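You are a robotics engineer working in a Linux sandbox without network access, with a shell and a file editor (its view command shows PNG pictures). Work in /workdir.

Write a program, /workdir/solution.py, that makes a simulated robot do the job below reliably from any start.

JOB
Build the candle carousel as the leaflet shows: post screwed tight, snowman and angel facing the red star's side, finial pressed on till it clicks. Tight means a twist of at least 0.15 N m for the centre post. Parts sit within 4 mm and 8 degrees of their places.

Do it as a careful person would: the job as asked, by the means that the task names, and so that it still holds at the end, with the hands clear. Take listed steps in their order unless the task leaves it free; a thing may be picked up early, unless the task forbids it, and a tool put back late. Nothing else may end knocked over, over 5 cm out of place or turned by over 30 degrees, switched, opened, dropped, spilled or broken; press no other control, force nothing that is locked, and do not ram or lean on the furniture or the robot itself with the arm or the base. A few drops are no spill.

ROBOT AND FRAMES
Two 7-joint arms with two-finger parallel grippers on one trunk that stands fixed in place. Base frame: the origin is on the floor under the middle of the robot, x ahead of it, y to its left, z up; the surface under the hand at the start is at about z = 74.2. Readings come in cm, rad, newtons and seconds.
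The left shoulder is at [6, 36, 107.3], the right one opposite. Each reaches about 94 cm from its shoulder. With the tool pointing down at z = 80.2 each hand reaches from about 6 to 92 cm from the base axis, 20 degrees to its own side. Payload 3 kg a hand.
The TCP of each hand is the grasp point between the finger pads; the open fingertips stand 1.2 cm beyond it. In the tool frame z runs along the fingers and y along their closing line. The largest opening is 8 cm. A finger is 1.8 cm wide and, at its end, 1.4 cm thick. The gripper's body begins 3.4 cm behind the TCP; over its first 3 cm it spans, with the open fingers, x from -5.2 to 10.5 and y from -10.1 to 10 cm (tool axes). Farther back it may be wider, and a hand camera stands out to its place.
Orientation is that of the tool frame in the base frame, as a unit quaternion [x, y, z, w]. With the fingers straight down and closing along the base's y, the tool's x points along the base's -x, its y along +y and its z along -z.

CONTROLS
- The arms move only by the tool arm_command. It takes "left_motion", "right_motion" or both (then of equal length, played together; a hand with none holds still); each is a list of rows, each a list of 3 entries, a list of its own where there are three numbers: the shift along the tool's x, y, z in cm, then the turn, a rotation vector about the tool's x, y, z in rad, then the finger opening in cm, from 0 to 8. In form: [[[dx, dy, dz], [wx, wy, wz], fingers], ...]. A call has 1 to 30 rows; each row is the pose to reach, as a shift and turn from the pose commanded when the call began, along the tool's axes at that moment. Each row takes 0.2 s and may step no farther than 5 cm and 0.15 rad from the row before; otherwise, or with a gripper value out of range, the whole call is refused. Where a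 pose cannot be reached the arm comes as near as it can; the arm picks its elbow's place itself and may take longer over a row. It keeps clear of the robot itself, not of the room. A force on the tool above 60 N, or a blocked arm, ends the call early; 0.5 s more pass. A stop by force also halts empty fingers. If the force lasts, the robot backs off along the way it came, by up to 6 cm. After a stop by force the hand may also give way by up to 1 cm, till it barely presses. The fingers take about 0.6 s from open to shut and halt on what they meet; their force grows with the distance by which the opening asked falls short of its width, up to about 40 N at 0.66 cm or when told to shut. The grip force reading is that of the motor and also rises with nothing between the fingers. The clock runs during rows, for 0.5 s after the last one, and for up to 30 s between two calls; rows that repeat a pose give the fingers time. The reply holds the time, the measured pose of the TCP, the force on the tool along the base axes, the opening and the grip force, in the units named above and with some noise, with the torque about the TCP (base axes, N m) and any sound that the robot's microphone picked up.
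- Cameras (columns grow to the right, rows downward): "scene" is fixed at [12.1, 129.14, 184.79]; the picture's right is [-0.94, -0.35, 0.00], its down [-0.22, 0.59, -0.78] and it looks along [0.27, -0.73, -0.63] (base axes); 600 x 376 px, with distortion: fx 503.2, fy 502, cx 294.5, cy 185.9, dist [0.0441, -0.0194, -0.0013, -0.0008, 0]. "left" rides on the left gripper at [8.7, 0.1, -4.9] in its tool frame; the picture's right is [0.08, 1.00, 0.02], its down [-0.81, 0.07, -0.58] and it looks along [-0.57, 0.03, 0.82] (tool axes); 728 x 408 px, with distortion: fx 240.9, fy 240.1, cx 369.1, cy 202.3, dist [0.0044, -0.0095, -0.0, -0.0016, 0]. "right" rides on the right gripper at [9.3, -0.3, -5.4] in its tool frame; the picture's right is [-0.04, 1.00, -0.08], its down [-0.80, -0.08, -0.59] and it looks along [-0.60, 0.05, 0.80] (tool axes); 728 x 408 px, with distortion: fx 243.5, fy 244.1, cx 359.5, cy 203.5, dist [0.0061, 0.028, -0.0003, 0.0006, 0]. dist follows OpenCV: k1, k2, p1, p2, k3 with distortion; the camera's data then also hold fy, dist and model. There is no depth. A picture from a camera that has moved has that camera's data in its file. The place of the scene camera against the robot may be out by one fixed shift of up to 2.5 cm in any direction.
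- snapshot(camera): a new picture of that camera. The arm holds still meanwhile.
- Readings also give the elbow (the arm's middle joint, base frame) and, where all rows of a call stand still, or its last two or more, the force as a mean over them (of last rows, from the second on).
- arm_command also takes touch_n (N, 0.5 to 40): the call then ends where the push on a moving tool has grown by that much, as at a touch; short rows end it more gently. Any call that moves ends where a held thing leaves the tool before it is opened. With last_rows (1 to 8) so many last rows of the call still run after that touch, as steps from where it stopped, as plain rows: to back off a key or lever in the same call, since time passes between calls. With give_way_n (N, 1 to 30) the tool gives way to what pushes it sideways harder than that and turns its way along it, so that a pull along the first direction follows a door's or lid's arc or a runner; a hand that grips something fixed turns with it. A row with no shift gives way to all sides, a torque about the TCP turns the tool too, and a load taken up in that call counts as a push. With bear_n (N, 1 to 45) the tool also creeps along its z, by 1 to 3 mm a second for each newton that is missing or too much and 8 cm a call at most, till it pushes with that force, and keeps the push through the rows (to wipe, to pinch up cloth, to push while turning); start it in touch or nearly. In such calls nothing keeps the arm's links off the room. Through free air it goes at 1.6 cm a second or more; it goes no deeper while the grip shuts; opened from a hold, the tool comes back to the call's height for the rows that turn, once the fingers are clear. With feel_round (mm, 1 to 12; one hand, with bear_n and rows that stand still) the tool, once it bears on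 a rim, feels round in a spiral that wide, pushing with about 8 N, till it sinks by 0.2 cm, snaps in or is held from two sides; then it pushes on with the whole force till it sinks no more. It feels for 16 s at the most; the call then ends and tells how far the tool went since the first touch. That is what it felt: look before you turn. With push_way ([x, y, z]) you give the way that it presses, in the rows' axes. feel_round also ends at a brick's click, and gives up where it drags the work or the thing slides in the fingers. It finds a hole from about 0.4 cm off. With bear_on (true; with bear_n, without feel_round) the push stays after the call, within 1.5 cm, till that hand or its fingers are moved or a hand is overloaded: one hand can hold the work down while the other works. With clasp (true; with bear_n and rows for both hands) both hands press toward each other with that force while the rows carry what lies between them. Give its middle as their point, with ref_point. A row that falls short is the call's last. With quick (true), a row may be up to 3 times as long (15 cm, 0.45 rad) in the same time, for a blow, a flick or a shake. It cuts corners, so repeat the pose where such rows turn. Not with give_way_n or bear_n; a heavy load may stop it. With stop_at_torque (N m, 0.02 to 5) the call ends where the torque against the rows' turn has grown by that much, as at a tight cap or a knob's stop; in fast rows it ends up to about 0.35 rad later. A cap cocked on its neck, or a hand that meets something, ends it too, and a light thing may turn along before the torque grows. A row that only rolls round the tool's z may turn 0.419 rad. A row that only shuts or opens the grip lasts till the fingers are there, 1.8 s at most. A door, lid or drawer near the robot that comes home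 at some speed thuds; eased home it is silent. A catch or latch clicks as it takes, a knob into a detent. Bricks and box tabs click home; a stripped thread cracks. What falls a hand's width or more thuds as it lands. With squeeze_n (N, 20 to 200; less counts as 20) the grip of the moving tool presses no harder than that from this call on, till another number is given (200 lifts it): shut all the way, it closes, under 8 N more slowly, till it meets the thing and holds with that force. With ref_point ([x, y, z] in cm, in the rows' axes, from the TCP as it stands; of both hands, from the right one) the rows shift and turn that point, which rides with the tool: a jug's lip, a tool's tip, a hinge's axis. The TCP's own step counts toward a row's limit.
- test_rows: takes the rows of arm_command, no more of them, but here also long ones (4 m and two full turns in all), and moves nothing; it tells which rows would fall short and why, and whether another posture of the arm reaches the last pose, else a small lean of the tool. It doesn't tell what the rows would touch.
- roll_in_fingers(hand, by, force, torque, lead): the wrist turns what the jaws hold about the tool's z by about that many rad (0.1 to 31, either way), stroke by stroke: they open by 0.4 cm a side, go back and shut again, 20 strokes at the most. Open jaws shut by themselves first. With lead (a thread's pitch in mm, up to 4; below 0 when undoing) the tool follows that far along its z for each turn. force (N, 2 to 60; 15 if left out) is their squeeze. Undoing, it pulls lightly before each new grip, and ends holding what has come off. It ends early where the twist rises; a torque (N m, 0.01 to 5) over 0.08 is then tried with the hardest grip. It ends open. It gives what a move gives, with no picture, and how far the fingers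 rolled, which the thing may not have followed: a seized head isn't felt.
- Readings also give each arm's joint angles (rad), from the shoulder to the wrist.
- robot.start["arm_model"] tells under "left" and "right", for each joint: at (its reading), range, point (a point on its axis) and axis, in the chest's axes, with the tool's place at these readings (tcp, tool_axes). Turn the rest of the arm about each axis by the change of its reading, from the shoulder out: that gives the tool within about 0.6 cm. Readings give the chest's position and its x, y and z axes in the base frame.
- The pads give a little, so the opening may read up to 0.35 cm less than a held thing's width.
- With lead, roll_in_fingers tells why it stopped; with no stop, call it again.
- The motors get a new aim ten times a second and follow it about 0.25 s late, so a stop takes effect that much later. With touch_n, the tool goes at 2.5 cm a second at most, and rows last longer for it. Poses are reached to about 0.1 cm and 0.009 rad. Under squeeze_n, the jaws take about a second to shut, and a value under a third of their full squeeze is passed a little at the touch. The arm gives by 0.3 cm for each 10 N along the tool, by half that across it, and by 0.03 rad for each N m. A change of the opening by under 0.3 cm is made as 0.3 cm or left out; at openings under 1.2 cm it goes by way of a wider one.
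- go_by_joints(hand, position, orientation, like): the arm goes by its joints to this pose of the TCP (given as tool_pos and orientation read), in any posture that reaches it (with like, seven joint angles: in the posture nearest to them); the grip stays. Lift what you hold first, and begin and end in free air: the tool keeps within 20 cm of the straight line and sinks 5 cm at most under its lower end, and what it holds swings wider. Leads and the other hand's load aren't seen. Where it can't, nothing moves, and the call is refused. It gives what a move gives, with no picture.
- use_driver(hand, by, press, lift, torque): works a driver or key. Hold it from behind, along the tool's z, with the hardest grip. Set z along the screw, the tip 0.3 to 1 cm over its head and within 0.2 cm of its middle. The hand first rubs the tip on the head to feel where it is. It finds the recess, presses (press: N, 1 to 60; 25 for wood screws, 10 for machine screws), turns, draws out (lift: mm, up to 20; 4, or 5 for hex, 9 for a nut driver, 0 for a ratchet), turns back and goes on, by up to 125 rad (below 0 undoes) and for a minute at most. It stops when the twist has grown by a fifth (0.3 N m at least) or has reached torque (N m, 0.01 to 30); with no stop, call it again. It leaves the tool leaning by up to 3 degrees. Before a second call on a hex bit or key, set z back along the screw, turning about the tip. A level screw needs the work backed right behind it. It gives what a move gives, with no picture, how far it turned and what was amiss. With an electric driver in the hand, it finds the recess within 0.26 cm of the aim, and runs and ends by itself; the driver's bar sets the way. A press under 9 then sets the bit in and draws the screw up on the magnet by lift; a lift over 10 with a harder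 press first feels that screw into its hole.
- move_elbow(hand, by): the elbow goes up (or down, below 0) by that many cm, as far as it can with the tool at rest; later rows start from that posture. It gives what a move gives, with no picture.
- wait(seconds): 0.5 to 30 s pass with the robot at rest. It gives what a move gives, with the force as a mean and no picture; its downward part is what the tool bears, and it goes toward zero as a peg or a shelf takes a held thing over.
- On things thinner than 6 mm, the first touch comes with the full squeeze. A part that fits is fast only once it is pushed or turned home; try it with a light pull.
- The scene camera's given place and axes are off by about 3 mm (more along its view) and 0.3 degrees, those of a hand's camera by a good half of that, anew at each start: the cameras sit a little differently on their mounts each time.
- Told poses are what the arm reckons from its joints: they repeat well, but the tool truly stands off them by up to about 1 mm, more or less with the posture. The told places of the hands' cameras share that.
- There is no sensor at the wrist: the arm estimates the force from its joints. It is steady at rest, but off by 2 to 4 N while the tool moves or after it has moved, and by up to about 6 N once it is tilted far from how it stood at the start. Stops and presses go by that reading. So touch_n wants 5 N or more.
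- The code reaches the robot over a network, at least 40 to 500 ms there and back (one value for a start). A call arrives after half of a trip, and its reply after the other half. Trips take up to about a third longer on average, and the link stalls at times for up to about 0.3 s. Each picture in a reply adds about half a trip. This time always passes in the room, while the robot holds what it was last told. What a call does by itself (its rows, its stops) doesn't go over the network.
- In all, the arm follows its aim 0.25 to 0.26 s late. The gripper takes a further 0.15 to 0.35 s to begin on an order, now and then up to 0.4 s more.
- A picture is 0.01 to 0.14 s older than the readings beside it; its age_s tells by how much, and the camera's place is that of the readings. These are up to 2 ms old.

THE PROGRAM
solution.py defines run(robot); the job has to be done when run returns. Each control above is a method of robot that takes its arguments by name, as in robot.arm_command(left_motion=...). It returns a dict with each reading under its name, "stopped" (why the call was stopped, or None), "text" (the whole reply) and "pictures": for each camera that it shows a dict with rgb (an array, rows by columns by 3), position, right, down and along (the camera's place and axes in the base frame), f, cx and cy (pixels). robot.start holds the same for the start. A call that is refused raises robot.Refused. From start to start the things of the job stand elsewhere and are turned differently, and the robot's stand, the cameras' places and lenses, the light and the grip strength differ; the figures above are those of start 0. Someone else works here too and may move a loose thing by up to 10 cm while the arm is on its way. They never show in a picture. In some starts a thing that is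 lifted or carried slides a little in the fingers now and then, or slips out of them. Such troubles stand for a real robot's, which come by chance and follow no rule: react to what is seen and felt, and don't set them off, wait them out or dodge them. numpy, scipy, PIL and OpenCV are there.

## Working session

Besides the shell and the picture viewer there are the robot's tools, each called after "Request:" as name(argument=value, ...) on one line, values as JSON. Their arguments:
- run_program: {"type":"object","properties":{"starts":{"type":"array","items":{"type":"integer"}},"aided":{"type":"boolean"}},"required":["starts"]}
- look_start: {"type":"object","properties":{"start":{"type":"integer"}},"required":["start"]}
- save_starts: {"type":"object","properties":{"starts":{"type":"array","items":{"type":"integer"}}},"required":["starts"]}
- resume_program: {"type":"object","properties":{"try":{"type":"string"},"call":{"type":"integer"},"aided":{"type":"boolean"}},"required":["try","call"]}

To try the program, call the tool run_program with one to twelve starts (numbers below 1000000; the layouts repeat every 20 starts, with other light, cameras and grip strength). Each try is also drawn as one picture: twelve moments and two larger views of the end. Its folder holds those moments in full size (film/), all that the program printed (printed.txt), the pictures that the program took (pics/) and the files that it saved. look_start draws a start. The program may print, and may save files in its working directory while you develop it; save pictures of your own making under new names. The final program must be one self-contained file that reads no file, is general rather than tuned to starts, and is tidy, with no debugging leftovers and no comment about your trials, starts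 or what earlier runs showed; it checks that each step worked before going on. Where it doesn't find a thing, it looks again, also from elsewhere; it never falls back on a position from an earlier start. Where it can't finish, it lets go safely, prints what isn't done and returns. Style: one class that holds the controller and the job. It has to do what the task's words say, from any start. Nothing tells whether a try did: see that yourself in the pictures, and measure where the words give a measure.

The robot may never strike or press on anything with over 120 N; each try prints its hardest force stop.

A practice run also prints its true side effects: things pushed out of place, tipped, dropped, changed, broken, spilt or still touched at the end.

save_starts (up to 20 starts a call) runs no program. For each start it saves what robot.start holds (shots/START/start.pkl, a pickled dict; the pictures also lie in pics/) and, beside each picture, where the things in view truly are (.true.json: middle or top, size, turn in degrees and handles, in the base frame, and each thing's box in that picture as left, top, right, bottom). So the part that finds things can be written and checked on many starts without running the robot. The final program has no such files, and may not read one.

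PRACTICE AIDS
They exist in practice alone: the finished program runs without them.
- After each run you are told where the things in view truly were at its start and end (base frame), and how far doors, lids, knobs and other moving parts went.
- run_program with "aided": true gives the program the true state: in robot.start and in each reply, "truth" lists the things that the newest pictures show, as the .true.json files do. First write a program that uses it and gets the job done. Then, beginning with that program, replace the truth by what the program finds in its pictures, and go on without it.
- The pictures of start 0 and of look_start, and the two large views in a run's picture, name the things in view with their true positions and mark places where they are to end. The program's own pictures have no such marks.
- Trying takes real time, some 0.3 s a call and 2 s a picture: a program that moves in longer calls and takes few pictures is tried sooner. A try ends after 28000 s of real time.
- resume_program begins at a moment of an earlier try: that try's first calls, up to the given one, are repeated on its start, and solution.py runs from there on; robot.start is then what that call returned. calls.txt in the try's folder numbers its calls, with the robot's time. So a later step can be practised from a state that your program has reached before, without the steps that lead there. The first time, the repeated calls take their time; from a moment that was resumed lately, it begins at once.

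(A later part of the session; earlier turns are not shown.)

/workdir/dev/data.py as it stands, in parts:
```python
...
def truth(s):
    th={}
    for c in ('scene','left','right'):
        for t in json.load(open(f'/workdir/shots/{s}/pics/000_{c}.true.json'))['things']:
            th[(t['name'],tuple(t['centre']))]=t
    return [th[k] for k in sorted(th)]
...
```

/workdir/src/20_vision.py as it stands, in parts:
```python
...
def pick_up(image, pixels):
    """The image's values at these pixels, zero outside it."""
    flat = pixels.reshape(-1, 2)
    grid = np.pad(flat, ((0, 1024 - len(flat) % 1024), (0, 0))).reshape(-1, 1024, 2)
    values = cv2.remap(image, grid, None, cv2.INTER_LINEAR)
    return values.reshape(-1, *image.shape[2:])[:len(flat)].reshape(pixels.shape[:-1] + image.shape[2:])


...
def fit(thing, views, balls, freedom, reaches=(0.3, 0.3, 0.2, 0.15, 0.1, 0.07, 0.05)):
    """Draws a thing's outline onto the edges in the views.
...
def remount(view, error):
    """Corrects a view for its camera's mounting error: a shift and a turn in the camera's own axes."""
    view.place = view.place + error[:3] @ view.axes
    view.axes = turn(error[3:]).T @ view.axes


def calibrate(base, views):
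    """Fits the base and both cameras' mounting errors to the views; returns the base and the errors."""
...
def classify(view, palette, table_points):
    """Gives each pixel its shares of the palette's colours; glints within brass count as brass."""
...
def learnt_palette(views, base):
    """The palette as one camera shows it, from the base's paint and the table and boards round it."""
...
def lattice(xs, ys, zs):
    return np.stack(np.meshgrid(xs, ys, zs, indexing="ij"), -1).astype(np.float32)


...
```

```bash
cd /workdir && cat dev/t.py; echo ------; cat /tmp/a.py; echo ------; cat dev/tsurvey.py; echo -----; cat dev/lib2.py; echo ----; cat solution.py; cat dev/data.py dev/pr.sh
```

```text
import sys,pickle,glob,time
sys.path.insert(0,'/workdir/dev')
for f in sorted(glob.glob('/workdir/src/*.py')): exec(compile(open(f).read(),f,'exec'))
from cam import hcat,vcat,save
np.set_printoptions(precision=3, suppress=True, linewidth=200)
NOB=np.zeros((0,4))
def overlay(view,th,size=300,balls=NOB,pad=1.25):
    pts,ac,_=outline(th,view,balls)
    if len(pts)<3: return np.zeros((size,size,3),np.uint8)
    uv=project(view,pts); c=(uv.min(0)+uv.max(0))/2; w=max((uv.max(0)-uv.min(0)).max()*pad,10); k=size/w
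    M=np.array([[-k,0,size/2+k*c[0]],[0,-k,size/2+k*c[1]]])
    im=cv2.warpAffine((255*(view.rgb/255.)**.7).astype(np.uint8),M,(size,size),flags=cv2.INTER_CUBIC)
    for q in uv@M[:,:2].T+M[:,2]: cv2.circle(im,(int(round(q[0])),int(round(q[1]))),1,(0,255,255),-1)
    return im
def grid(ims,n): return vcat([hcat(ims[i:i+n]) for i in range(0,len(ims),n)])
def survey(run,talk=True):
    S=pickle.load(open(f'/workdir/runs/{run}/shots.pkl','rb')); V=[]; T={}
    for s in S:
        h,p=list(s['pictures'].items())[0]; st=s['state']
        V.append(new_view(p,h,np.array(st[h+'_tool_pos']),Rotation.from_quat(st[h+'_orientation']).as_matrix(),st[h+'_gripper_width']))
        for t in s['truth']:
            k=t['name'].split()[-1].replace('wheel','fan'); k=t['name'] if k=='board' else k
            T[(k,tuple(np.round(t['centre'][:2])) if k=='candle' else 0)]=t
    t=T['base',0]
    th=thing_at('base',[*t['centre'][:2],t['foot_top_z'][0]],spun(np.radians(t['yaw'])),t['size'][0]/20.1)
    th,E=calibrate(th,V)
    for v in V: remount(v,E[v.hand])
    if talk: print(run,th.foot-[*t['centre'][:2],t['foot_top_z'][0]],round(th.scale*20/t['size'][0],3),*[e*[1,1,1,57,57,57] for e in E.values()])
    tp=lattice(np.arange(38,80,3),np.arange(-45,56,3),[th.foot[2]]).reshape(-1,3)
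    for v in V: classify(v,np.array(list(PALETTE.values()))+(0,.09,.17),tp)
    for h in SIDE:
        pal=learnt_palette([v for v in V if v.hand==h],th)
        for v in V:
            if v.hand==h: classify(v,pal,tp)
    return V,th,T
SHOW=np.array([(255,0,0),(0,200,0),(0,80,255),(255,255,255),(0,0,0),(255,230,0),(170,110,50),(90,110,120),(200,160,160),(140,110,110)])
def classes(v): return (v.shares/255.@SHOW*(0.4+.6*v.open[...,None])).astype(np.uint8)[::-1,::-1]
------
exec(open('/workdir/dev/t.py').read())
ims=[];im2=[]
for st in (20,22,25,28,33,37):
    V,b,T=survey(f'011_start{st}',False)
    t0=time.time();L=find_leaflet(V,b); print(L[:,:3].mean(0),T['leaflet',0]['centre'],T['leaflet',0]['size'],time.time()-t0)
    cells=lattice(np.arange(15,100,.5),np.arange(-70,80,.5),[b.foot[2]])[:,:,0]
    B=find_boards(V,cells+UP*.9*b.scale)
    bare=mean_share(V,cells,'table','shadow','wood'); bd=mean_share(V,cells+UP*1.6,'board','white','blue','black'); cl=mean_share(V,cells+UP*1.5,'red','green')
    im=np.stack([bare,bare*.8,bare*.6],-1)*255; im[B]=(bd[B,None]*[0,200,255]); im[cl>.6]=(255,0,0)
    im=cv2.resize(im.astype(np.uint8),None,fx=2,fy=2,interpolation=cv2.INTER_NEAREST)
    for p in L: cv2.circle(im,(int((p[1]+70)*4),int((p[0]-15)*4)),1,(0,255,0))
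    ims.append(im[::-1,::-1])
    v=V[2]; im=v.rgb.copy()
    for q in project(v,L[:,:3]+[-.9,0,.9]): cv2.circle(im,(int(q[0]),int(q[1])),2,(0,255,0))
    im2.append(cv2.resize(im[::-1,::-1],(300,168)))
save('/tmp/a.png',vcat([grid(ims,3),hcat(im2)]))
------
exec(open('/workdir/dev/t.py').read())
np.set_printoptions(precision=2)
ims=[]
for st in (20,22,25,28,33,37):
    V,b,T=survey(f'011_start{st}')
    t0=time.time(); fb=find_base([V[1],V[6]],[73.3,74.2,75.1]); 
    known=[b]
    for k in KEYS:
        t0=time.time(); F=find_parts(k,4 if k=='candle' else 1,V,known,b.scale,b.foot[2]); known+=F
        o='  %-7s %.1fs'%(k,time.time()-t0)
        for f in F:
            t=min((t for (n,_),t in T.items() if n==k),key=lambda t:np.linalg.norm(t['centre']-middle_of(f)))
            if k in('finial','angel','snowman'): ims+=[overlay(v,f,160) for v in best_views(V,middle_of(f),4)]
            o+=' [e%.2f t%d/%d m%.2f p%.2f]'%(np.linalg.norm(t['centre']-middle_of(f)),np.degrees(np.arccos(f.rot[2,2].clip(-1,1))),t['tilt'],f.match,f.paint)
        print(o,' others',[(round(float(f.match),2)) for f in DEBUG if f and all(np.linalg.norm(middle_of(f)-middle_of(g))>1 for g in F)])
save('/tmp/a.png',grid(ims,12))
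-----
import numpy as np, pickle, time
from scipy.spatial.transform import Rotation as Rot
np.set_printoptions(precision=3, suppress=True, linewidth=200)
DOWN = np.diag([-1., 1., -1.])
def rv(v): return Rot.from_rotvec(v).as_matrix()
def Rz(a): return rv([0,0,a])
def Ry(a): return rv([0,a,0])
def ori(yaw, tilt=0):
    return Rz(np.radians(yaw)) @ Ry(-np.radians(tilt)) @ DOWN
def swing_twist(h,p,R):
    z=R[:,2]; ax=np.cross([0,0,-1.],z); n=np.linalg.norm(ax)
    sw=ax/n*np.arctan2(n,-z[2]) if n>1e-9 else np.zeros(3)
    T=rv(sw).T@R@DOWN; tw=np.arctan2(T[1,0],T[0,0])
    sg=1 if h=='left' else -1
    mid=np.arctan2(p[1]-36*sg,p[0]-6)-sg*np.pi/4
    return sw,(tw-mid+np.pi)%(2*np.pi)-np.pi+mid
class Bot:
    def __init__(s, robot):
        s.r = robot; s.last = robot.start; s.shots=[]; s.cam={}; s.log=[]
        for h in ('left','right'):
            p=robot.start.get('pictures',{}).get(h) or robot.snapshot(camera=h)['pictures'][h]; P,R=s.pose(h)
            s.cam[h]=(R.T@(p['position']-P), R.T@np.array([p['right'],p['down'],p['along']]).T)
    def pose(s,h):
        return np.array(s.last[h+'_tool_pos'],float), Rot.from_quat(s.last[h+'_orientation']).as_matrix()
    def move(s,h,p,R,grip=8,step=4.5,rstep=0.13,hold=0,**kw):
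        p=np.array(p,float)
        for it in range(4):
            p0,R0=s.pose(h); s0,t0=swing_twist(h,p0,R0); s1,t1=swing_twist(h,p,R)
            n=int(max(1,np.ceil(np.linalg.norm(p-p0)/step),np.ceil((np.linalg.norm(s1-s0)+abs(t1-t0))/rstep)))
            rows=[]
            for k in range(1,n+1):
                f=k/n; Rk=rv(s0+(s1-s0)*f)@Rz(t0+(t1-t0)*f)@DOWN
                w=Rot.from_matrix(R0.T@Rk).as_rotvec()
                rows.append([(R0.T@(p-p0)*f).tolist(),w.tolist(),grip])
                if np.linalg.norm(w)>2.9 or len(rows)==30: break
            done=len(rows)==n
            s.last=s.r.arm_command(**{h+'_motion':(rows+[rows[-1]]*hold)[:30]},**kw)
            s.log.append({k:v for k,v in s.last.items() if k not in('pictures','truth')})
            if done or s.last['stopped']: break
        if s.last['stopped']: print('STOP',s.last['stopped'])
        elif np.linalg.norm(s.pose(h)[0]-p)>0.4 and 'bear_n' not in kw: print('SHORT',p,s.pose(h)[0])
        return s.last
    def still(s,h,grip,n=1,**kw):
        s.last=s.r.arm_command(**{h+'_motion':[[[0,0,0],[0,0,0],grip]]*n},**kw); return s.last
    def look(s,h,target,yaw,tilt,dist,grip=8):
        R=ori(yaw,tilt); cp,cR=s.cam[h]
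        s.move(h,np.array(target)-R@cR[:,2]*dist-R@cp,R,grip)
        return s.snap(h)
    def snap(s,h):
        r=s.r.snapshot(camera=h); s.shots.append(r); r['state']={k:v for k,v in s.last.items() if k not in('pictures','truth')}
        return r
    def rep(s,tag,h,names=()):
        L=s.last
        extra=[l for l in L['text'].split('\n') if not l.startswith(('left_','right_','chest','t:','left j','right j'))]
        print(tag,L['t'],L[h+'_tool_pos'],L[h+'_contact_force'],L[h+'_wrist_torque'],L[h+'_gripper_width'],L[h+'_grasp_force'],extra,[k for k in L if not k.startswith(('left','right','chest')) and k not in('t','text','stopped','truth','pictures')])
        for t in L.get('truth',[]):
            if any(n in t['name'] for n in names): print('     ',t['name'],t['centre'],t['yaw'],t['tilt'],t['foot_top_z'])
    def truth(s,name):
        return [t for t in (s.shots[-1] if s.shots else s.r.start)['truth'] if name in t['name']][0]
    def save(s): pickle.dump(s.shots,open('shots.pkl','wb')); pickle.dump(s.log,open('log.pkl','wb'))
import numpy as np, pickle
from scipy.spatial.transform import Rotation as Rot
np.set_printoptions(precision=2, suppress=True, linewidth=220)
def skew(a): return np.array([[0,-a[2],a[1]],[a[2],0,-a[0]],[-a[1],a[0],0]])
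def chain(st,h):
    m=st['arm_model'][h]; C=np.array(st['chest axes']).T; o=np.array(st['chest position'])
    ax=np.array(m['axis'])@C.T; ax/=np.linalg.norm(ax,axis=1)[:,None]
    return dict(at=np.array(m['at']),lim=np.array(m['range']),pt=np.array(m['point'])@C.T+o,ax=ax,tcp=C@m['tcp']+o,R=C@np.array(m['tool_axes']).T)
def fk(c,q):
    q=np.atleast_2d(q); n=len(q); R=np.tile(np.eye(3),(n,1,1)); t=np.zeros((n,3)); P=[];A=[]
    for j in range(7):
        P.append(R@c['pt'][j]+t); A.append(R@c['ax'][j]); K=skew(c['ax'][j]); d=(q[:,j]-c['at'][j])[:,None,None]
        R=R@(np.eye(3)+np.sin(d)*K+(1-np.cos(d))*(K@K)); t=P[-1]-R@c['pt'][j]
    return R@c['tcp']+t,R@c['R'],np.stack(P,1),np.stack(A,1)
def jac(c,q):
    p,R,P,A=fk(c,q)
    return p,R,np.concatenate([np.cross(A,p[:,None]-P)/30,A],2).transpose(0,2,1)
def ik(c,p,R,q,qref=None,it=60,pull=0.2,W=np.ones(7)):
    p=np.atleast_2d(p); R=R.reshape(-1,3,3); q=np.broadcast_to(q,(len(p),7)).copy()
    for i in range(it):
        p0,R0,J=jac(c,q); e=np.hstack([(p-p0)/30,Rot.from_matrix(R@R0.transpose(0,2,1)).as_rotvec()])
        z=pull*W*(qref-q)*(i<it-8) if qref is not None else np.zeros_like(q)
        dq=z+(J.transpose(0,2,1)@np.linalg.solve(J@J.transpose(0,2,1)+1e-3*np.eye(6),(e-(J@z[...,None])[...,0])[...,None]))[...,0]
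        dq*=np.minimum(1,0.3/np.abs(dq).max(1,keepdims=True).clip(1e-9))
        q=np.clip(q+dq,c['lim'][:,0],c['lim'][:,1])
    return q,np.linalg.norm(e,axis=1)
DOWN=np.diag([-1.,1,-1])
def ori(yaw,tilt=0,side=0): return Rot.from_euler('ZYX',[yaw,-tilt,side],degrees=True).as_matrix()@DOWN
def posture(c,sg,p,R,it=50):
    p=np.atleast_2d(p).astype(float); R=R.reshape(-1,3,3); n=len(p)
    w=p-20.7*R[:,:,2]-c['pt'][0]; az=np.arctan2(w[:,1],w[:,0])
    tw=np.arctan2(-R[:,1,0]-R[:,0,1],R[:,1,1]-R[:,0,0])
    q=np.tile([0,0.2,0,2.0,0,0.9,0],(n,1)); q[:,0]=-sg*az; q[:,6]=(sg*(tw-az)+np.pi*1.25)%(2*np.pi)-np.pi*1.25
    lo,hi=c['lim'].T
    for i in range(it):
        p0,R0,J=jac(c,q); e=np.hstack([(p-p0)/30,Rot.from_matrix(R@R0.transpose(0,2,1)).as_rotvec()])
        z=(-q*[0,0,.25,0,.03,0,0]+0.8*((lo+0.5-q).clip(0)-(q-hi+0.5).clip(0)))*(i<it-6)
        dq=z+(J.transpose(0,2,1)@np.linalg.solve(J@J.transpose(0,2,1)+1e-3*np.eye(6),(e-(J@z[...,None])[...,0])[...,None]))[...,0]
        dq*=np.minimum(1,0.3/np.abs(dq).max(1,keepdims=True).clip(1e-9))
        q=q+dq; q[:,3]=q[:,3].clip(0.55)
    return q,np.linalg.norm(e,axis=1),np.minimum(q-lo,hi-q)
MODEL= {'arm_model': {'left': {'at': [0.14399, -0.10664, 0.1028, 2.17765, 0.01309, 1.06709, 0.23876], 'range': [[-2.86234, 2.86234], [-1.72788, 1.72788], [-2.86234, 2.86234], [0.10472, 3.03687], [-2.86234, 2.86234], [-0.57596, 3.12414], [-3.64774, 2.07694]], 'point': [[6.0, 36.0, 0.0], [6.0, 36.0, 0.0], [2.67, 36.48, 31.42], [10.63, 34.47, 32.29], [47.17, 25.42, 21.1], [47.17, 25.42, 21.1], [55.74, 23.31, 10.43]], 'axis': [[0.0, 0.0, -1.0], [0.1434, 0.9897, 0.0], [0.1053, -0.0153, -0.9943], [0.2437, 0.9698, 0.0109], [-0.8521, 0.2087, 0.48], [0.2376, 0.9714, -0.0005], [-0.0028, 0.0012, 1.0]], 'slides': [False, False, False, False, False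, False, False], 'tcp': [55.77, 23.3, 0.43], 'tool_axes': [[-1.0, 0.0012, -0.0028], [0.0012, 1.0, -0.0012], [0.0028, -0.0012, -1.0]]}, 'right': {'at': [0.33929, 0.07173, 0.08552, 2.18323, -0.00785, 0.88733, 0.42987], 'range': [[-2.86234, 2.86234], [-1.72788, 1.72788], [-2.86234, 2.86234], [0.10472, 3.03687], [-2.86234, 2.86234], [-0.57596, 3.12414], [-3.64774, 2.07694]], 'point': [[6.0, -36.0, 0.0], [6.0, -36.0, 0.0], [8.13, -35.25, 31.52], [15.63, -31.85, 30.93], [47.46, -17.34, 13.07], [47.46, -17.34, 13.07], [55.45, -13.68, 2.37]], 'axis': [[0.0, 0.0, 1.0], [-0.3329, 0.943, 0.0], [0.0675, 0.0238, 0.9974], [-0.412, 0.9112, 0.0061], [0.7047, 0.3229, -0.6317], [-0.4165, 0.9091, 0.0001], [-0.0003, -0.0001, -1.0]], 'slides': [False, False, False, False, False, False, False], 'tcp': [55.45, -13.68, -7.63], 'tool_axes': [[-1.0, 0.0002, 0.0003], [0.0002, 1.0, -0.0001], [-0.0003, -0.0001, -1.0]]}}, 'chest axes': [[1.0, 0.0, 0.0], [0.0, 1.0, 0.0], [0.0, 0.0, 1.0]], 'chest position': [0.0, -0.01, 107.31]}
def goj(s,h,p,R):
    c=chain(MODEL,h); q,e,m=posture(c,1 if h=='left' else -1,p,R)
    if e[0]>1e-3 or m.min()<0.05: print('BAD posture',p,e,m)
    t=s.last['t']; q0=np.array(s.last[h+'_joint angles'])
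    s.last=s.r.go_by_joints(hand=h,position=list(map(float,p)),orientation=Rot.from_matrix(R).as_quat().tolist(),like=q[0].tolist())
    print('goj dt %.1f dq %.2f'%(s.last['t']-t,abs(q[0]-q0).max()),'err',np.abs(np.array(s.last[h+'_joint angles'])-q[0]).max().round(3),s.pose(h)[0]-p,s.last['stopped'],[l for l in s.last['text'].split('\n') if not l.startswith(('left_','right_','chest','t:','left j','right j'))])
Bot.goj=goj
FLIP=np.diag([-1.,-1,1])
def settle(b,h,p,R,g):
    for i in range(3):
        b.move(h,p,R,grip=g,step=2,hold=1)
        if np.linalg.norm(b.pose(h)[0]-p)<0.02: break
def lin(b,h,p,R,grip,step=2,**kw):
    p0,R0=b.pose(h); w=Rot.from_matrix(R0.T@R).as_rotvec(); d=R0.T@(np.array(p)-p0)
    n=int(min(30,max(1,np.ceil(np.linalg.norm(d)/step),np.ceil(np.linalg.norm(w)/.12))))
    b.last=b.r.arm_command(**{h+'_motion':[[(d*k/n).tolist(),(w*k/n).tolist(),grip] for k in range(1,n+1)]},**kw)
    if b.last['stopped']: print('stopped:',b.last['stopped'][:100])
----
import numpy as np, pickle, time
from scipy.spatial.transform import Rotation as Rot
np.set_printoptions(precision=3, suppress=True, linewidth=200)
DOWN = np.diag([-1., 1., -1.])
def rv(v): return Rot.from_rotvec(v).as_matrix()
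def Rz(a): return rv([0,0,a])
def Ry(a): return rv([0,a,0])
def ori(yaw, tilt=0):
    return Rz(np.radians(yaw)) @ Ry(-np.radians(tilt)) @ DOWN
def swing_twist(h,p,R):
    z=R[:,2]; ax=np.cross([0,0,-1.],z); n=np.linalg.norm(ax)
    sw=ax/n*np.arctan2(n,-z[2]) if n>1e-9 else np.zeros(3)
    T=rv(sw).T@R@DOWN; tw=np.arctan2(T[1,0],T[0,0])
    sg=1 if h=='left' else -1
    mid=np.arctan2(p[1]-36*sg,p[0]-6)-sg*np.pi/4
    return sw,(tw-mid+np.pi)%(2*np.pi)-np.pi+mid
class Bot:
    def __init__(s, robot):
        s.r = robot; s.last = robot.start; s.shots=[]; s.cam={}; s.log=[]
        for h in ('left','right'):
            p=robot.start.get('pictures',{}).get(h) or robot.snapshot(camera=h)['pictures'][h]; P,R=s.pose(h)
            s.cam[h]=(R.T@(p['position']-P), R.T@np.array([p['right'],p['down'],p['along']]).T)
    def pose(s,h):
        return np.array(s.last[h+'_tool_pos'],float), Rot.from_quat(s.last[h+'_orientation']).as_matrix()
    def move(s,h,p,R,grip=8,step=4.5,rstep=0.13,hold=0,**kw):
        p=np.array(p,float)
        for it in range(4):
            p0,R0=s.pose(h); s0,t0=swing_twist(h,p0,R0); s1,t1=swing_twist(h,p,R)
            n=int(max(1,np.ceil(np.linalg.norm(p-p0)/step),np.ceil((np.linalg.norm(s1-s0)+abs(t1-t0))/rstep)))
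            rows=[]
            for k in range(1,n+1):
                f=k/n; Rk=rv(s0+(s1-s0)*f)@Rz(t0+(t1-t0)*f)@DOWN
                w=Rot.from_matrix(R0.T@Rk).as_rotvec()
                rows.append([(R0.T@(p-p0)*f).tolist(),w.tolist(),grip])
                if np.linalg.norm(w)>2.9 or len(rows)==30: break
            done=len(rows)==n
            s.last=s.r.arm_command(**{h+'_motion':(rows+[rows[-1]]*hold)[:30]},**kw)
            s.log.append({k:v for k,v in s.last.items() if k not in('pictures','truth')})
            if done or s.last['stopped']: break
        if s.last['stopped']: print('STOP',s.last['stopped'])
        elif np.linalg.norm(s.pose(h)[0]-p)>0.4 and 'bear_n' not in kw: print('SHORT',p,s.pose(h)[0])
        return s.last
    def still(s,h,grip,n=1,**kw):
        s.last=s.r.arm_command(**{h+'_motion':[[[0,0,0],[0,0,0],grip]]*n},**kw); return s.last
    def look(s,h,target,yaw,tilt,dist,grip=8):
        R=ori(yaw,tilt); cp,cR=s.cam[h]
        s.move(h,np.array(target)-R@cR[:,2]*dist-R@cp,R,grip)
        return s.snap(h)
    def snap(s,h):
        r=s.r.snapshot(camera=h); s.shots.append(r); r['state']={k:v for k,v in s.last.items() if k not in('pictures','truth')}
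        return r
    def rep(s,tag,h,names=()):
        L=s.last
        extra=[l for l in L['text'].split('\n') if not l.startswith(('left_','right_','chest','t:','left j','right j'))]
        print(tag,L['t'],L[h+'_tool_pos'],L[h+'_contact_force'],L[h+'_wrist_torque'],L[h+'_gripper_width'],L[h+'_grasp_force'],extra,[k for k in L if not k.startswith(('left','right','chest')) and k not in('t','text','stopped','truth','pictures')])
        for t in L.get('truth',[]):
            if any(n in t['name'] for n in names): print('     ',t['name'],t['centre'],t['yaw'],t['tilt'],t['foot_top_z'])
    def truth(s,name):
        return [t for t in (s.shots[-1] if s.shots else s.r.start)['truth'] if name in t['name']][0]
    def save(s): pickle.dump(s.shots,open('shots.pkl','wb')); pickle.dump(s.log,open('log.pkl','wb'))
import numpy as np, pickle
from scipy.spatial.transform import Rotation as Rot
np.set_printoptions(precision=2, suppress=True, linewidth=220)
def skew(a): return np.array([[0,-a[2],a[1]],[a[2],0,-a[0]],[-a[1],a[0],0]])
def chain(st,h):
    m=st['arm_model'][h]; C=np.array(st['chest axes']).T; o=np.array(st['chest position'])
    ax=np.array(m['axis'])@C.T; ax/=np.linalg.norm(ax,axis=1)[:,None]
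    return dict(at=np.array(m['at']),lim=np.array(m['range']),pt=np.array(m['point'])@C.T+o,ax=ax,tcp=C@m['tcp']+o,R=C@np.array(m['tool_axes']).T)
def fk(c,q):
    q=np.atleast_2d(q); n=len(q); R=np.tile(np.eye(3),(n,1,1)); t=np.zeros((n,3)); P=[];A=[]
    for j in range(7):
        P.append(R@c['pt'][j]+t); A.append(R@c['ax'][j]); K=skew(c['ax'][j]); d=(q[:,j]-c['at'][j])[:,None,None]
        R=R@(np.eye(3)+np.sin(d)*K+(1-np.cos(d))*(K@K)); t=P[-1]-R@c['pt'][j]
    return R@c['tcp']+t,R@c['R'],np.stack(P,1),np.stack(A,1)
def jac(c,q):
    p,R,P,A=fk(c,q)
    return p,R,np.concatenate([np.cross(A,p[:,None]-P)/30,A],2).transpose(0,2,1)
def ik(c,p,R,q,qref=None,it=60,pull=0.2,W=np.ones(7)):
    p=np.atleast_2d(p); R=R.reshape(-1,3,3); q=np.broadcast_to(q,(len(p),7)).copy()
    for i in range(it):
        p0,R0,J=jac(c,q); e=np.hstack([(p-p0)/30,Rot.from_matrix(R@R0.transpose(0,2,1)).as_rotvec()])
        z=pull*W*(qref-q)*(i<it-8) if qref is not None else np.zeros_like(q)
        dq=z+(J.transpose(0,2,1)@np.linalg.solve(J@J.transpose(0,2,1)+1e-3*np.eye(6),(e-(J@z[...,None])[...,0])[...,None]))[...,0]
        dq*=np.minimum(1,0.3/np.abs(dq).max(1,keepdims=True).clip(1e-9))
        q=np.clip(q+dq,c['lim'][:,0],c['lim'][:,1])
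    return q,np.linalg.norm(e,axis=1)
DOWN=np.diag([-1.,1,-1])
def ori(yaw,tilt=0,side=0): return Rot.from_euler('ZYX',[yaw,-tilt,side],degrees=True).as_matrix()@DOWN
def posture(c,sg,p,R,it=50):
    p=np.atleast_2d(p).astype(float); R=R.reshape(-1,3,3); n=len(p)
    w=p-20.7*R[:,:,2]-c['pt'][0]; az=np.arctan2(w[:,1],w[:,0])
    tw=np.arctan2(-R[:,1,0]-R[:,0,1],R[:,1,1]-R[:,0,0])
    q=np.tile([0,0.2,0,2.0,0,0.9,0],(n,1)); q[:,0]=-sg*az; q[:,6]=(sg*(tw-az)+np.pi*1.25)%(2*np.pi)-np.pi*1.25
    lo,hi=c['lim'].T
    for i in range(it):
        p0,R0,J=jac(c,q); e=np.hstack([(p-p0)/30,Rot.from_matrix(R@R0.transpose(0,2,1)).as_rotvec()])
        z=(-q*[0,0,.25,0,.03,0,0]+0.8*((lo+0.5-q).clip(0)-(q-hi+0.5).clip(0)))*(i<it-6)
        dq=z+(J.transpose(0,2,1)@np.linalg.solve(J@J.transpose(0,2,1)+1e-3*np.eye(6),(e-(J@z[...,None])[...,0])[...,None]))[...,0]
        dq*=np.minimum(1,0.3/np.abs(dq).max(1,keepdims=True).clip(1e-9))
        q=q+dq; q[:,3]=q[:,3].clip(0.55)
    return q,np.linalg.norm(e,axis=1),np.minimum(q-lo,hi-q)
MODEL= {'arm_model': {'left': {'at': [0.14399, -0.10664, 0.1028, 2.17765, 0.01309, 1.06709, 0.23876], 'range': [[-2.86234, 2.86234], [-1.72788, 1.72788], [-2.86234, 2.86234], [0.10472, 3.03687], [-2.86234, 2.86234], [-0.57596, 3.12414], [-3.64774, 2.07694]], 'point': [[6.0, 36.0, 0.0], [6.0, 36.0, 0.0], [2.67, 36.48, 31.42], [10.63, 34.47, 32.29], [47.17, 25.42, 21.1], [47.17, 25.42, 21.1], [55.74, 23.31, 10.43]], 'axis': [[0.0, 0.0, -1.0], [0.1434, 0.9897, 0.0], [0.1053, -0.0153, -0.9943], [0.2437, 0.9698, 0.0109], [-0.8521, 0.2087, 0.48], [0.2376, 0.9714, -0.0005], [-0.0028, 0.0012, 1.0]], 'slides': [False, False, False, False, False, False, False], 'tcp': [55.77, 23.3, 0.43], 'tool_axes': [[-1.0, 0.0012, -0.0028], [0.0012, 1.0, -0.0012], [0.0028, -0.0012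, -1.0]]}, 'right': {'at': [0.33929, 0.07173, 0.08552, 2.18323, -0.00785, 0.88733, 0.42987], 'range': [[-2.86234, 2.86234], [-1.72788, 1.72788], [-2.86234, 2.86234], [0.10472, 3.03687], [-2.86234, 2.86234], [-0.57596, 3.12414], [-3.64774, 2.07694]], 'point': [[6.0, -36.0, 0.0], [6.0, -36.0, 0.0], [8.13, -35.25, 31.52], [15.63, -31.85, 30.93], [47.46, -17.34, 13.07], [47.46, -17.34, 13.07], [55.45, -13.68, 2.37]], 'axis': [[0.0, 0.0, 1.0], [-0.3329, 0.943, 0.0], [0.0675, 0.0238, 0.9974], [-0.412, 0.9112, 0.0061], [0.7047, 0.3229, -0.6317], [-0.4165, 0.9091, 0.0001], [-0.0003, -0.0001, -1.0]], 'slides': [False, False, False, False, False, False, False], 'tcp': [55.45, -13.68, -7.63], 'tool_axes': [[-1.0, 0.0002, 0.0003], [0.0002, 1.0, -0.0001], [-0.0003, -0.0001, -1.0]]}}, 'chest axes': [[1.0, 0.0, 0.0], [0.0, 1.0, 0.0], [0.0, 0.0, 1.0]], 'chest position': [0.0, -0.01, 107.31]}
def goj(s,h,p,R):
    c=chain(MODEL,h); q,e,m=posture(c,1 if h=='left' else -1,p,R)
    if e[0]>1e-3 or m.min()<0.05: print('BAD posture',p,e,m)
    t=s.last['t']; q0=np.array(s.last[h+'_joint angles'])
    s.last=s.r.go_by_joints(hand=h,position=list(map(float,p)),orientation=Rot.from_matrix(R).as_quat().tolist(),like=q[0].tolist())
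    print('goj dt %.1f dq %.2f'%(s.last['t']-t,abs(q[0]-q0).max()),'err',np.abs(np.array(s.last[h+'_joint angles'])-q[0]).max().round(3),s.pose(h)[0]-p,s.last['stopped'],[l for l in s.last['text'].split('\n') if not l.startswith(('left_','right_','chest','t:','left j','right j'))])
Bot.goj=goj
FLIP=np.diag([-1.,-1,1])
def settle(b,h,p,R,g):
    for i in range(3):
        b.move(h,p,R,grip=g,step=2,hold=1)
        if np.linalg.norm(b.pose(h)[0]-p)<0.02: break
def lin(b,h,p,R,grip,step=2,**kw):
    p0,R0=b.pose(h); w=Rot.from_matrix(R0.T@R).as_rotvec(); d=R0.T@(np.array(p)-p0)
    n=int(min(30,max(1,np.ceil(np.linalg.norm(d)/step),np.ceil(np.linalg.norm(w)/.12))))
    b.last=b.r.arm_command(**{h+'_motion':[[(d*k/n).tolist(),(w*k/n).tolist(),grip] for k in range(1,n+1)]},**kw)
    if b.last['stopped']: print('stopped:',b.last['stopped'][:100])
def run(robot):
    b=Bot(robot); zt=73.8; s=1.035; h='left'
    P,R2=b.pose(h); t=P+[0,0.08,-1]
    lin(b,h,t+[0,0,.5],R2,0)
    lin(b,h,t+[0,0,-1.6],R2,0,step=.15,touch_n=5); print(b.pose(h)[0]-t); b.rep('touch',h,['fini','post']); b.snap(h)
    for f in (10,20,30,42):
        b.still(h,0,n=6,bear_n=f,push_way=(R2.T@[0,0,-1]).tolist()); print(f,b.pose(h)[0]-t); b.rep('press',h,['fini','post']); b.snap(h)
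        if 'click' in b.last['text']: break
    print(b.last['text'], list(b.last))
    b.save()
import json,pickle
def truth(s):
    th={}
    for c in ('scene','left','right'):
        for t in json.load(open(f'/workdir/shots/{s}/pics/000_{c}.true.json'))['things']:
            th[(t['name'],tuple(t['centre']))]=t
    return [th[k] for k in sorted(th)]
def start(s): return pickle.load(open(f'/workdir/shots/{s}/start.pkl','rb'))
d=$(ls -d /workdir/runs/*| tail -1); echo $d
sed "s/'stops so far[^']*',\? \?//g; s/; the commanded pose[^'\"]*//g; s/ \[\('[^]]*'\)\?\]$//" $d/printed.txt | cut -c1-300 | grep -v '^STOP.*as was asked\|^STOP.*it sank\|^goj.*None' | head -${1:-60}; tail -1 $d/calls.txt
```

View /workdir/start0/pics/000_scene.png

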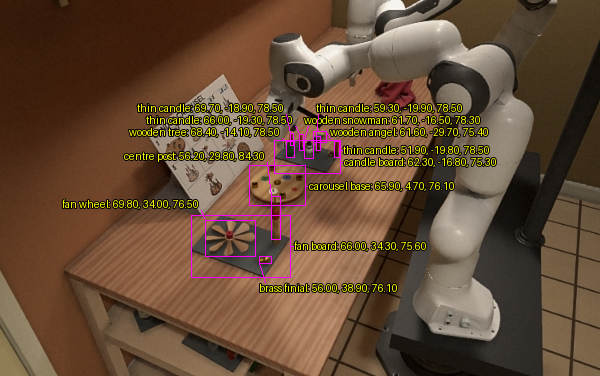

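```bash
cd /workdir && python - <<'E'
import re
s=open('src/20_vision.py').read()
s=s.replace("    flat = pixels.reshape(-1, 2)\n","    flat = pixels.reshape(-1, 2).astype(np.float32)\n")
open('src/20_vision.py','w').write(s)
s=open('dev/t.py').read()
old=s[s.index("    th,E=calibrate(th,V)"):s.index("    return V,th,T")]
new='''    tp=lattice(np.arange(38,80,3),np.arange(-45,56,3),[th.foot[2]]).reshape(-1,3)
    for v in V: classify(v,np.array(list(PALETTE.values())),tp)
    th=fit(th,V,[],np.diag([1,1,1,0,0,.1,.05]))
    for h in SIDE:
        pal=learnt_palette([v for v in V if v.hand==h],th)
        for v in V:
            if v.hand==h: classify(v,pal,tp)
    th,E=calibrate(th,V)
    for v in V: remount(v,E[v.hand])
    if talk: print(run,th.foot-[*t['centre'][:2],t['foot_top_z'][0]],round(th.scale*20/t['size'][0],3),*[e*[1,1,1,57,57,57] for e in E.values()])
'''
open('dev/t.py','w').write(s.replace(old,new))
E
python /tmp/a.py
```

```text
[91.394  4.327 88.23 ] [91.6, 4.4, 88.1] [43.8, 20.1, 27.7] 0.178375244140625
[89.509  4.26  86.669] [89.2, 4.3, 87.0] [43.5, 19.9, 27.4] 0.17209839820861816
[94.708  0.705 85.627] [94.9, 0.6, 86.0] [40.0, 18.4, 25.3] 0.18674921989440918
[90.04  23.108 86.66 ] [90.1, 23.0, 86.6] [39.5, 18.1, 25.0] 0.1661374568939209
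[95.046  6.698 88.857] [94.6, 6.8, 89.2] [45.2, 20.7, 28.6] 0.18119287490844727
[89.058  6.428 88.551] [89.1, 6.6, 88.5] [44.6, 20.5, 28.2] 0.18625235557556152
```

View /tmp/a.png

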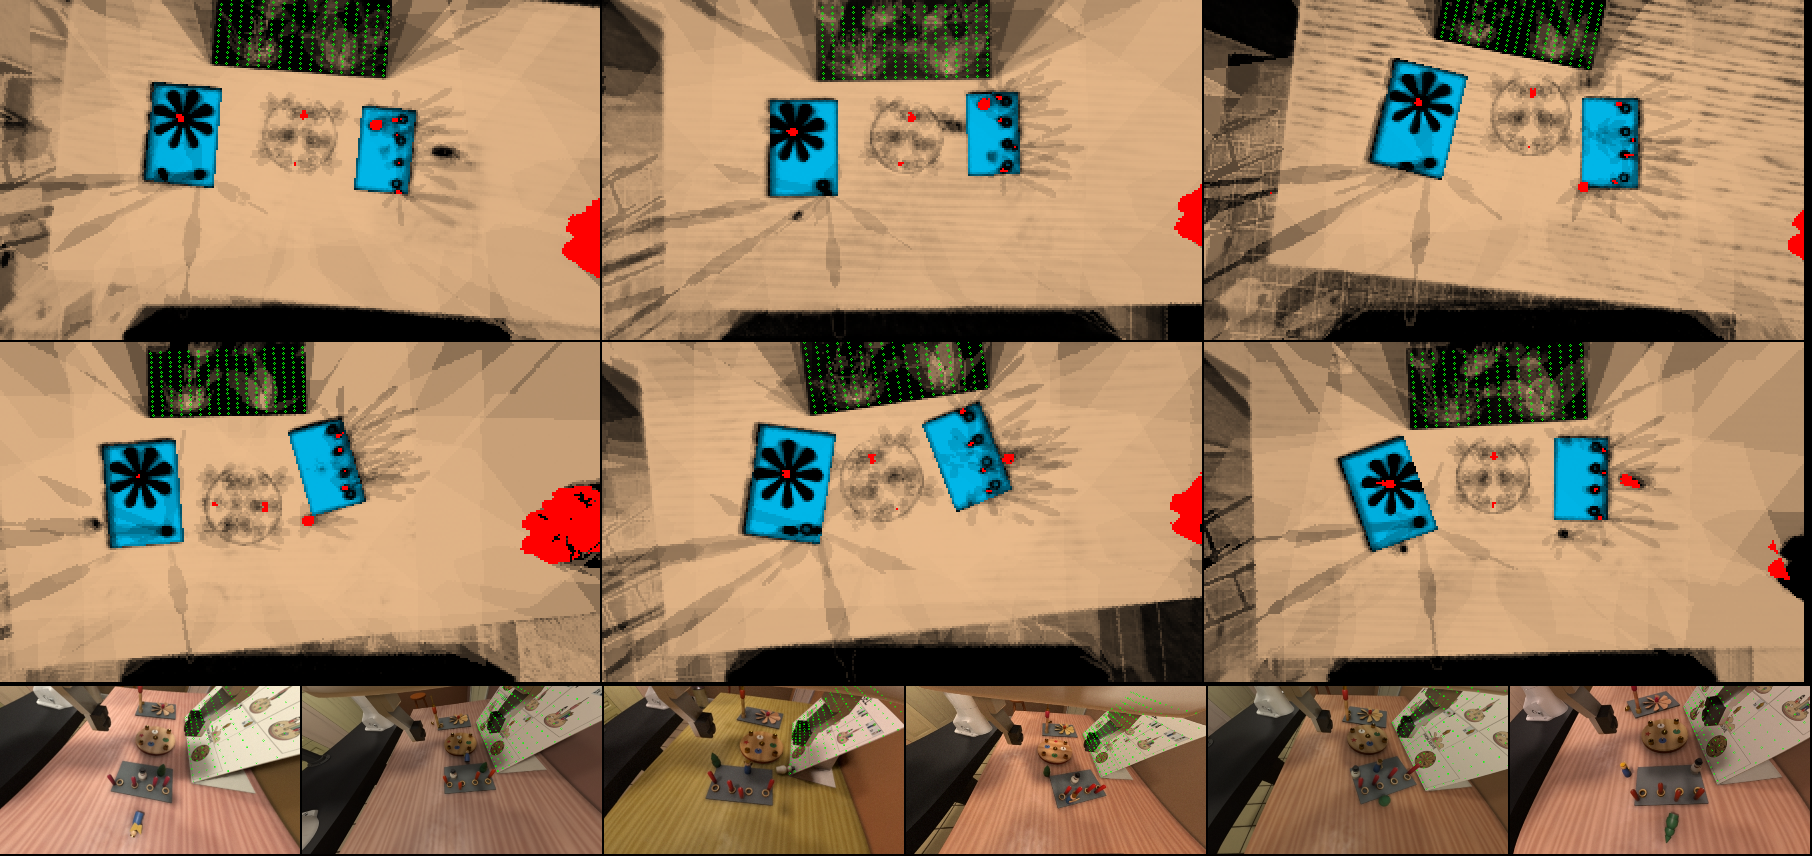

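```bash
cd /workdir && time python dev/tsurvey.py
```

```text
011_start20 [-0.08  0.02  0.11] 0.994 [ 0.04 -0.01  0.1  -0.03  0.02  0.02] [-0.03 -0.02 -0.15  0.01 -0.02 -0.11]
  post    0.7s [e0.13 t0/0 m0.75 p0.78]  others [0.21, 0.11]
  tree    0.8s [e0.10 t0/0 m0.63 p0.66]  others [0.28]
  angel   0.8s [e0.12 t92/93 m0.50 p0.46]  others [0.42, 0.19, 0.42]
  snowman 1.0s  others [0.32, 0.15, 0.06, 0.12]
  candle  1.5s [e0.13 t0/0 m0.76 p0.64] [e0.28 t0/0 m0.72 p0.66] [e0.09 t0/0 m0.71 p0.62] [e0.04 t0/0 m0.69 p0.62]  others [0.32, 0.18, 0.29, 0.29, 0.19, 0.21]
  fan     0.9s [e0.07 t0/0 m0.61 p0.74]  others [0.17, 0.2, 0.29]
  finial  0.8s [e0.31 t71/85 m0.61 p0.61]  others [0.5, 0.46, 0.49, 0.57]
011_start22 [ 0.    0.03 -0.02] 1.0 [ 0.    0.07  0.04 -0.13  0.05 -0.12] [ 0.03  0.01  0.11 -0.04  0.06 -0.14]
  post    0.8s [e0.08 t0/0 m0.71 p0.67]  others [0.24, 0.14, 0.04, 0.07]
  tree    0.7s [e0.09 t0/0 m0.64 p0.67]  others [0.29]
  angel   0.6s [e0.22 t86/68 m0.62 p0.62]  others [0.27, 0.28]
  snowman 1.0s  others [0.31, 0.19, 0.11, 0.14, 0.05]
  candle  1.4s [e0.18 t0/0 m0.78 p0.70] [e0.29 t0/0 m0.76 p0.66] [e0.09 t0/0 m0.76 p0.65] [e0.14 t0/0 m0.73 p0.65]  others [0.35, 0.19, 0.31]
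  fan     0.9s [e0.25 t0/0 m0.62 p0.83]  others [0.26, 0.34, 0.33]
  finial  0.8s [e0.61 t113/85 m0.55 p0.66]  others [0.55, 0.46, 0.6, 0.58]
011_start25 [-0.01  0.01 -0.03] 0.995 [ 0.02  0.08 -0.08 -0.06  0.11 -0.14] [ 0.08 -0.07  0.08  0.03  0.18 -0.16]
  post    0.7s [e0.08 t0/0 m0.71 p0.75]  others [0.18, 0.16]
  tree    0.6s [e0.06 t0/0 m0.60 p0.62]  others [0.19]
  angel   0.5s [e0.18 t0/0 m0.51 p0.38]  others [0.22]
  snowman 1.3s [e0.17 t67/67 m0.50 p0.38]  others [0.18, 0.05, 0.06]
  candle  1.6s [e0.08 t0/0 m0.81 p0.74] [e0.07 t0/0 m0.79 p0.69] [e0.53 t0/0 m0.74 p0.68] [e0.04 t0/0 m0.72 p0.62]  others [0.3, 0.22, 0.25, 0.22, 0.2, 0.28]
  fan     0.9s [e0.12 t0/0 m0.65 p0.78]  others [0.23, 0.31, 0.36]
  finial  0.9s [e0.27 t64/85 m0.51 p0.52]  others [0.49, 0.5, 0.55, 0.49]
011_start28 [-0.02  0.01  0.09] 0.993 [-0.03 -0.01  0.29 -0.   -0.01 -0.03] [-0.05  0.13 -0.04  0.04 -0.03 -0.11]
  post    0.9s [e0.23 t0/0 m0.70 p0.73]  others [0.2, 0.17, 0.1, 0.12]
  tree    0.5s [e0.08 t0/0 m0.63 p0.65]  others [0.23]
  angel   0.3s  others [0.16]
  snowman 1.2s  others [0.39, 0.18, 0.3, 0.14, 0.11]
  candle  1.6s [e0.02 t1/0 m0.86 p0.79] [e0.12 t0/0 m0.85 p0.74] [e1.07 t0/0 m0.80 p0.78] [e0.14 t0/0 m0.76 p0.73]  others [0.32, 0.22, 0.41, 0.41, 0.42, 0.37, 0.34]
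  fan     0.8s [e1.21 t0/0 m0.55 p0.76]  others [0.3, 0.3, 0.33, 0.38]
  finial  0.8s [e0.12 t78/85 m0.67 p0.70]  others [0.53, 0.49, 0.55, 0.49]
011_start33 [-0.07 -0.04 -0.08] 0.99 [ 0.09 -0.09  0.04 -0.05  0.1   0.05] [ 0.19  0.06 -0.13 -0.05  0.23  0.01]
  post    0.9s [e0.06 t0/0 m0.73 p0.68]  others [0.18, 0.11, 0.1, 0.09]
  tree    0.8s [e0.18 t0/0 m0.55 p0.54]  others [0.18]
  angel   0.8s [e0.25 t0/0 m0.64 p0.54]  others [0.17]
  snowman 1.1s  others [0.33, 0.11, 0.1, 0.07, 0.11]
  candle  1.7s [e0.26 t0/0 m0.87 p0.77] [e0.25 t0/0 m0.85 p0.76] [e0.19 t0/0 m0.83 p0.73] [e0.25 t0/0 m0.82 p0.73]  others [0.34, 0.16, 0.14, 0.26]
  fan     0.8s [e0.08 t0/0 m0.69 p0.89]  others [0.19, 0.28, 0.31]
  finial  0.8s [e0.11 t90/85 m0.73 p0.89]  others [0.52, 0.51, 0.53, 0.55]
011_start37 [-0.07 -0.06  0.15] 0.993 [ 0.1   0.12  0.27 -0.06  0.13  0.06] [-0.01  0.09  0.14 -0.11 -0.01 -0.06]
  post    1.0s [e0.19 t0/0 m0.54 p0.50]  others [0.18, 0.11, 0.12]
  tree    0.9s [e0.20 t98/99 m0.61 p0.64]  others [0.15]
  angel   0.5s [e0.10 t0/0 m0.48 p0.36]  others [0.21]
  snowman 1.1s  others [0.38, 0.06, 0.09, 0.11, 0.15]
  candle  1.7s [e0.11 t0/0 m0.82 p0.72] [e0.17 t0/0 m0.81 p0.71] [e0.12 t0/0 m0.78 p0.68] [e0.34 t0/0 m0.76 p0.71]  others [0.29, 0.16, 0.38, 0.37, 0.65, 0.22, 0.19]
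  fan     0.9s [e0.24 t0/0 m0.61 p0.82]  others [0.18, 0.26, 0.36]
  finial  0.8s [e0.20 t120/125 m0.67 p0.76]  others [0.46, 0.49, 0.59, 0.53]
real	0m49.409s
user	0m48.741s
sys	0m0.689s
```

View /tmp/a.png

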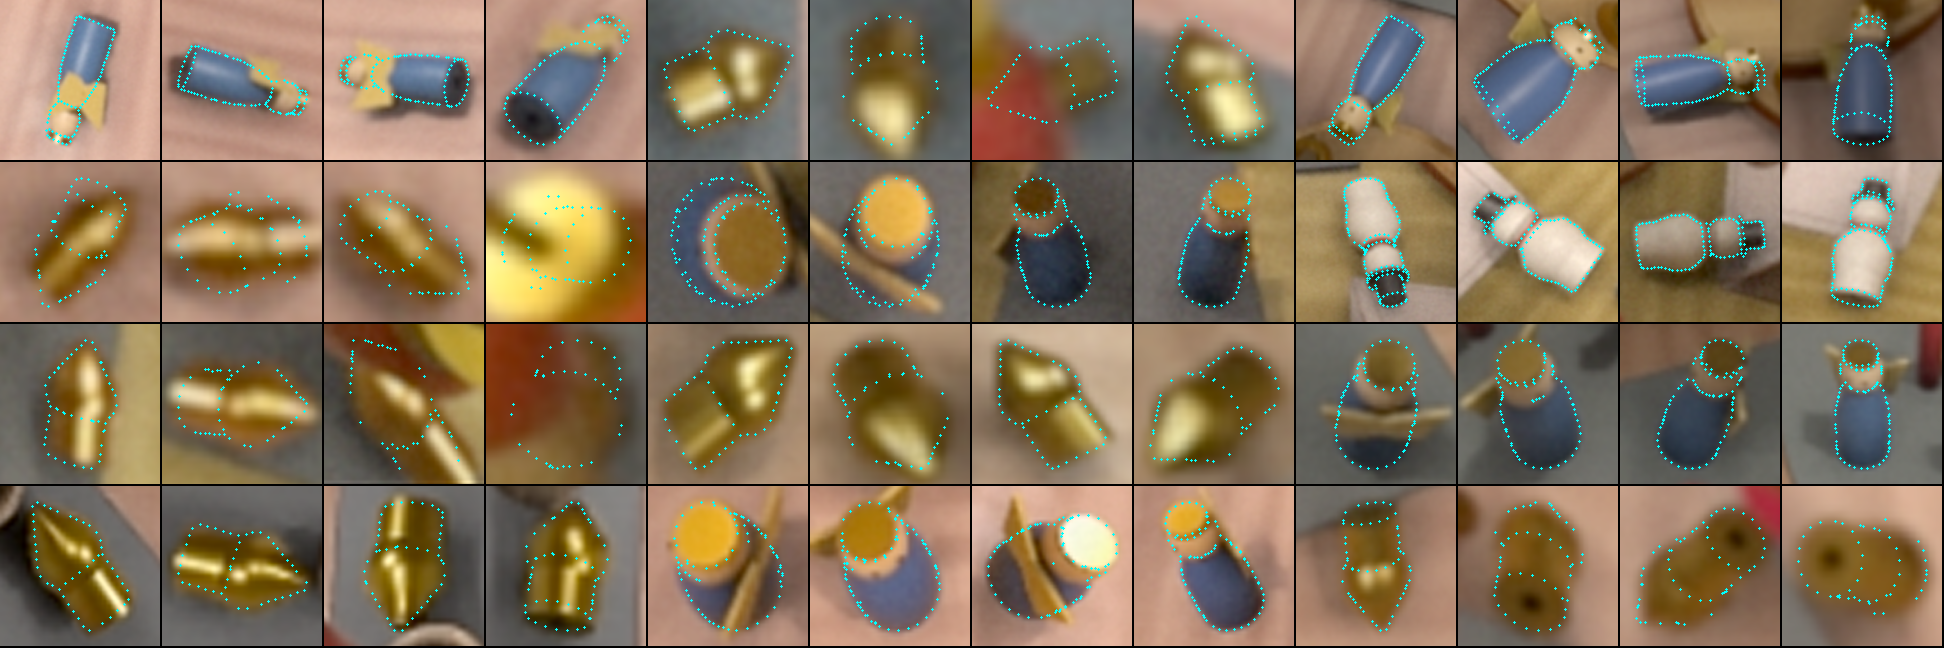

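```bash
cd /workdir && ls runs; ls runs/011_start20 | head; for d in runs/0*; do f=$(ls $d/*.py 2>/dev/null | head -1); [ -n "$f" ] && grep -l "stop_at_torque\|roll_in" $f; done; f=$(ls runs/011_start20/*.py | head -1); sed -n '/^def run/,$p' $f; python - <<'E'
import sys; sys.path.insert(0,'/workdir/dev')
from data import *
for t in truth(0): print(t['name'],t['size'],t['centre'],t.get('tilt'),[k for k in t])
E
```

```text
002_start0
003_start15
004_start15
005_start15
007_start15
008_start15
009_start15
010_start15
011_start20
011_start22
011_start25
011_start28
011_start33
011_start37
012_start15
013_start15
014_start15
015_start15
016_start15
calls.txt
film
film.png
log.pkl
pics
printed.txt
shots.pkl
solution.py
runs/004_start15/solution.py
def run(robot):
    b=Bot(robot)
    base=np.array(b.truth('base')['centre'])
    for h,sg in (('right',-1),('left',1)):
        b.goj(h,[45,sg*45,106],ori(0))
    for h,sg in (('right',-1),('left',1)):
        for yaw,dx,dy,back in ((90,-3,22,4),(0,-3,22,10),(-90,-3,22,6),(-170,0,20,5),(-140,-14,12,0)):
            a=np.radians(sg*yaw); p=np.array([base[0]+dx-back*np.cos(a),base[1]+sg*dy-back*np.sin(a),101.5])
            sh=np.array([6,sg*36,101.5]); d=np.linalg.norm(p-sh); p=sh+(p-sh)*np.clip(d,38,74)/d
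            if yaw==90: yaw=70
            b.goj(h,p,ori(sg*yaw)); b.snap(h)
        if sg<0: b.goj(h,[45,sg*45,106],ori(90))
    b.save()
brass finial [2.0, 2.0, 3.3] [56.0, 38.9, 76.1] 85 ['name', 'centre', 'size', 'yaw', 'tilt', 'foot_top_z', 'box']
candle board [13.5, 21.2, 2.0] [62.3, -16.8, 75.3] 0 ['name', 'centre', 'size', 'yaw', 'tilt', 'foot_top_z', 'box']
carousel base [19.2, 19.2, 3.8] [65.9, 4.7, 76.1] 0 ['name', 'centre', 'size', 'yaw', 'tilt', 'foot_top_z', 'box']
centre post [2.5, 2.5, 18.3] [56.2, 29.8, 84.3] 0 ['name', 'centre', 'size', 'yaw', 'tilt', 'foot_top_z', 'box']
fan board [17.3, 25.0, 2.8] [66.0, 34.3, 75.6] 0 ['name', 'centre', 'size', 'yaw', 'tilt', 'foot_top_z', 'box']
fan wheel [15.5, 15.5, 2.7] [69.8, 34.0, 76.5] 0 ['name', 'centre', 'size', 'yaw', 'tilt', 'foot_top_z', 'box']
thin candle [1.3, 1.3, 6.7] [51.9, -19.8, 78.5] 0 ['name', 'centre', 'size', 'yaw', 'tilt', 'foot_top_z', 'box']
thin candle [1.3, 1.3, 6.7] [59.3, -19.9, 78.5] 0 ['name', 'centre', 'size', 'yaw', 'tilt', 'foot_top_z', 'box']
thin candle [1.3, 1.3, 6.7] [66.0, -19.3, 78.5] 0 ['name', 'centre', 'size', 'yaw', 'tilt', 'foot_top_z', 'box']
thin candle [1.3, 1.3, 6.7] [69.7, -18.9, 78.5] 0 ['name', 'centre', 'size', 'yaw', 'tilt', 'foot_top_z', 'box']
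wooden angel [3.7, 2.6, 6.0] [61.6, -29.7, 75.4] 93 ['name', 'centre', 'size', 'yaw', 'tilt', 'foot_top_z', 'box']
wooden snowman [3.0, 3.0, 6.3] [61.7, -16.5, 78.3] 0 ['name', 'centre', 'size', 'yaw', 'tilt', 'foot_top_z', 'box']
wooden tree [3.1, 3.1, 6.7] [68.4, -14.1, 78.5] 0 ['name', 'centre', 'size', 'yaw', 'tilt', 'foot_top_z', 'box']
```

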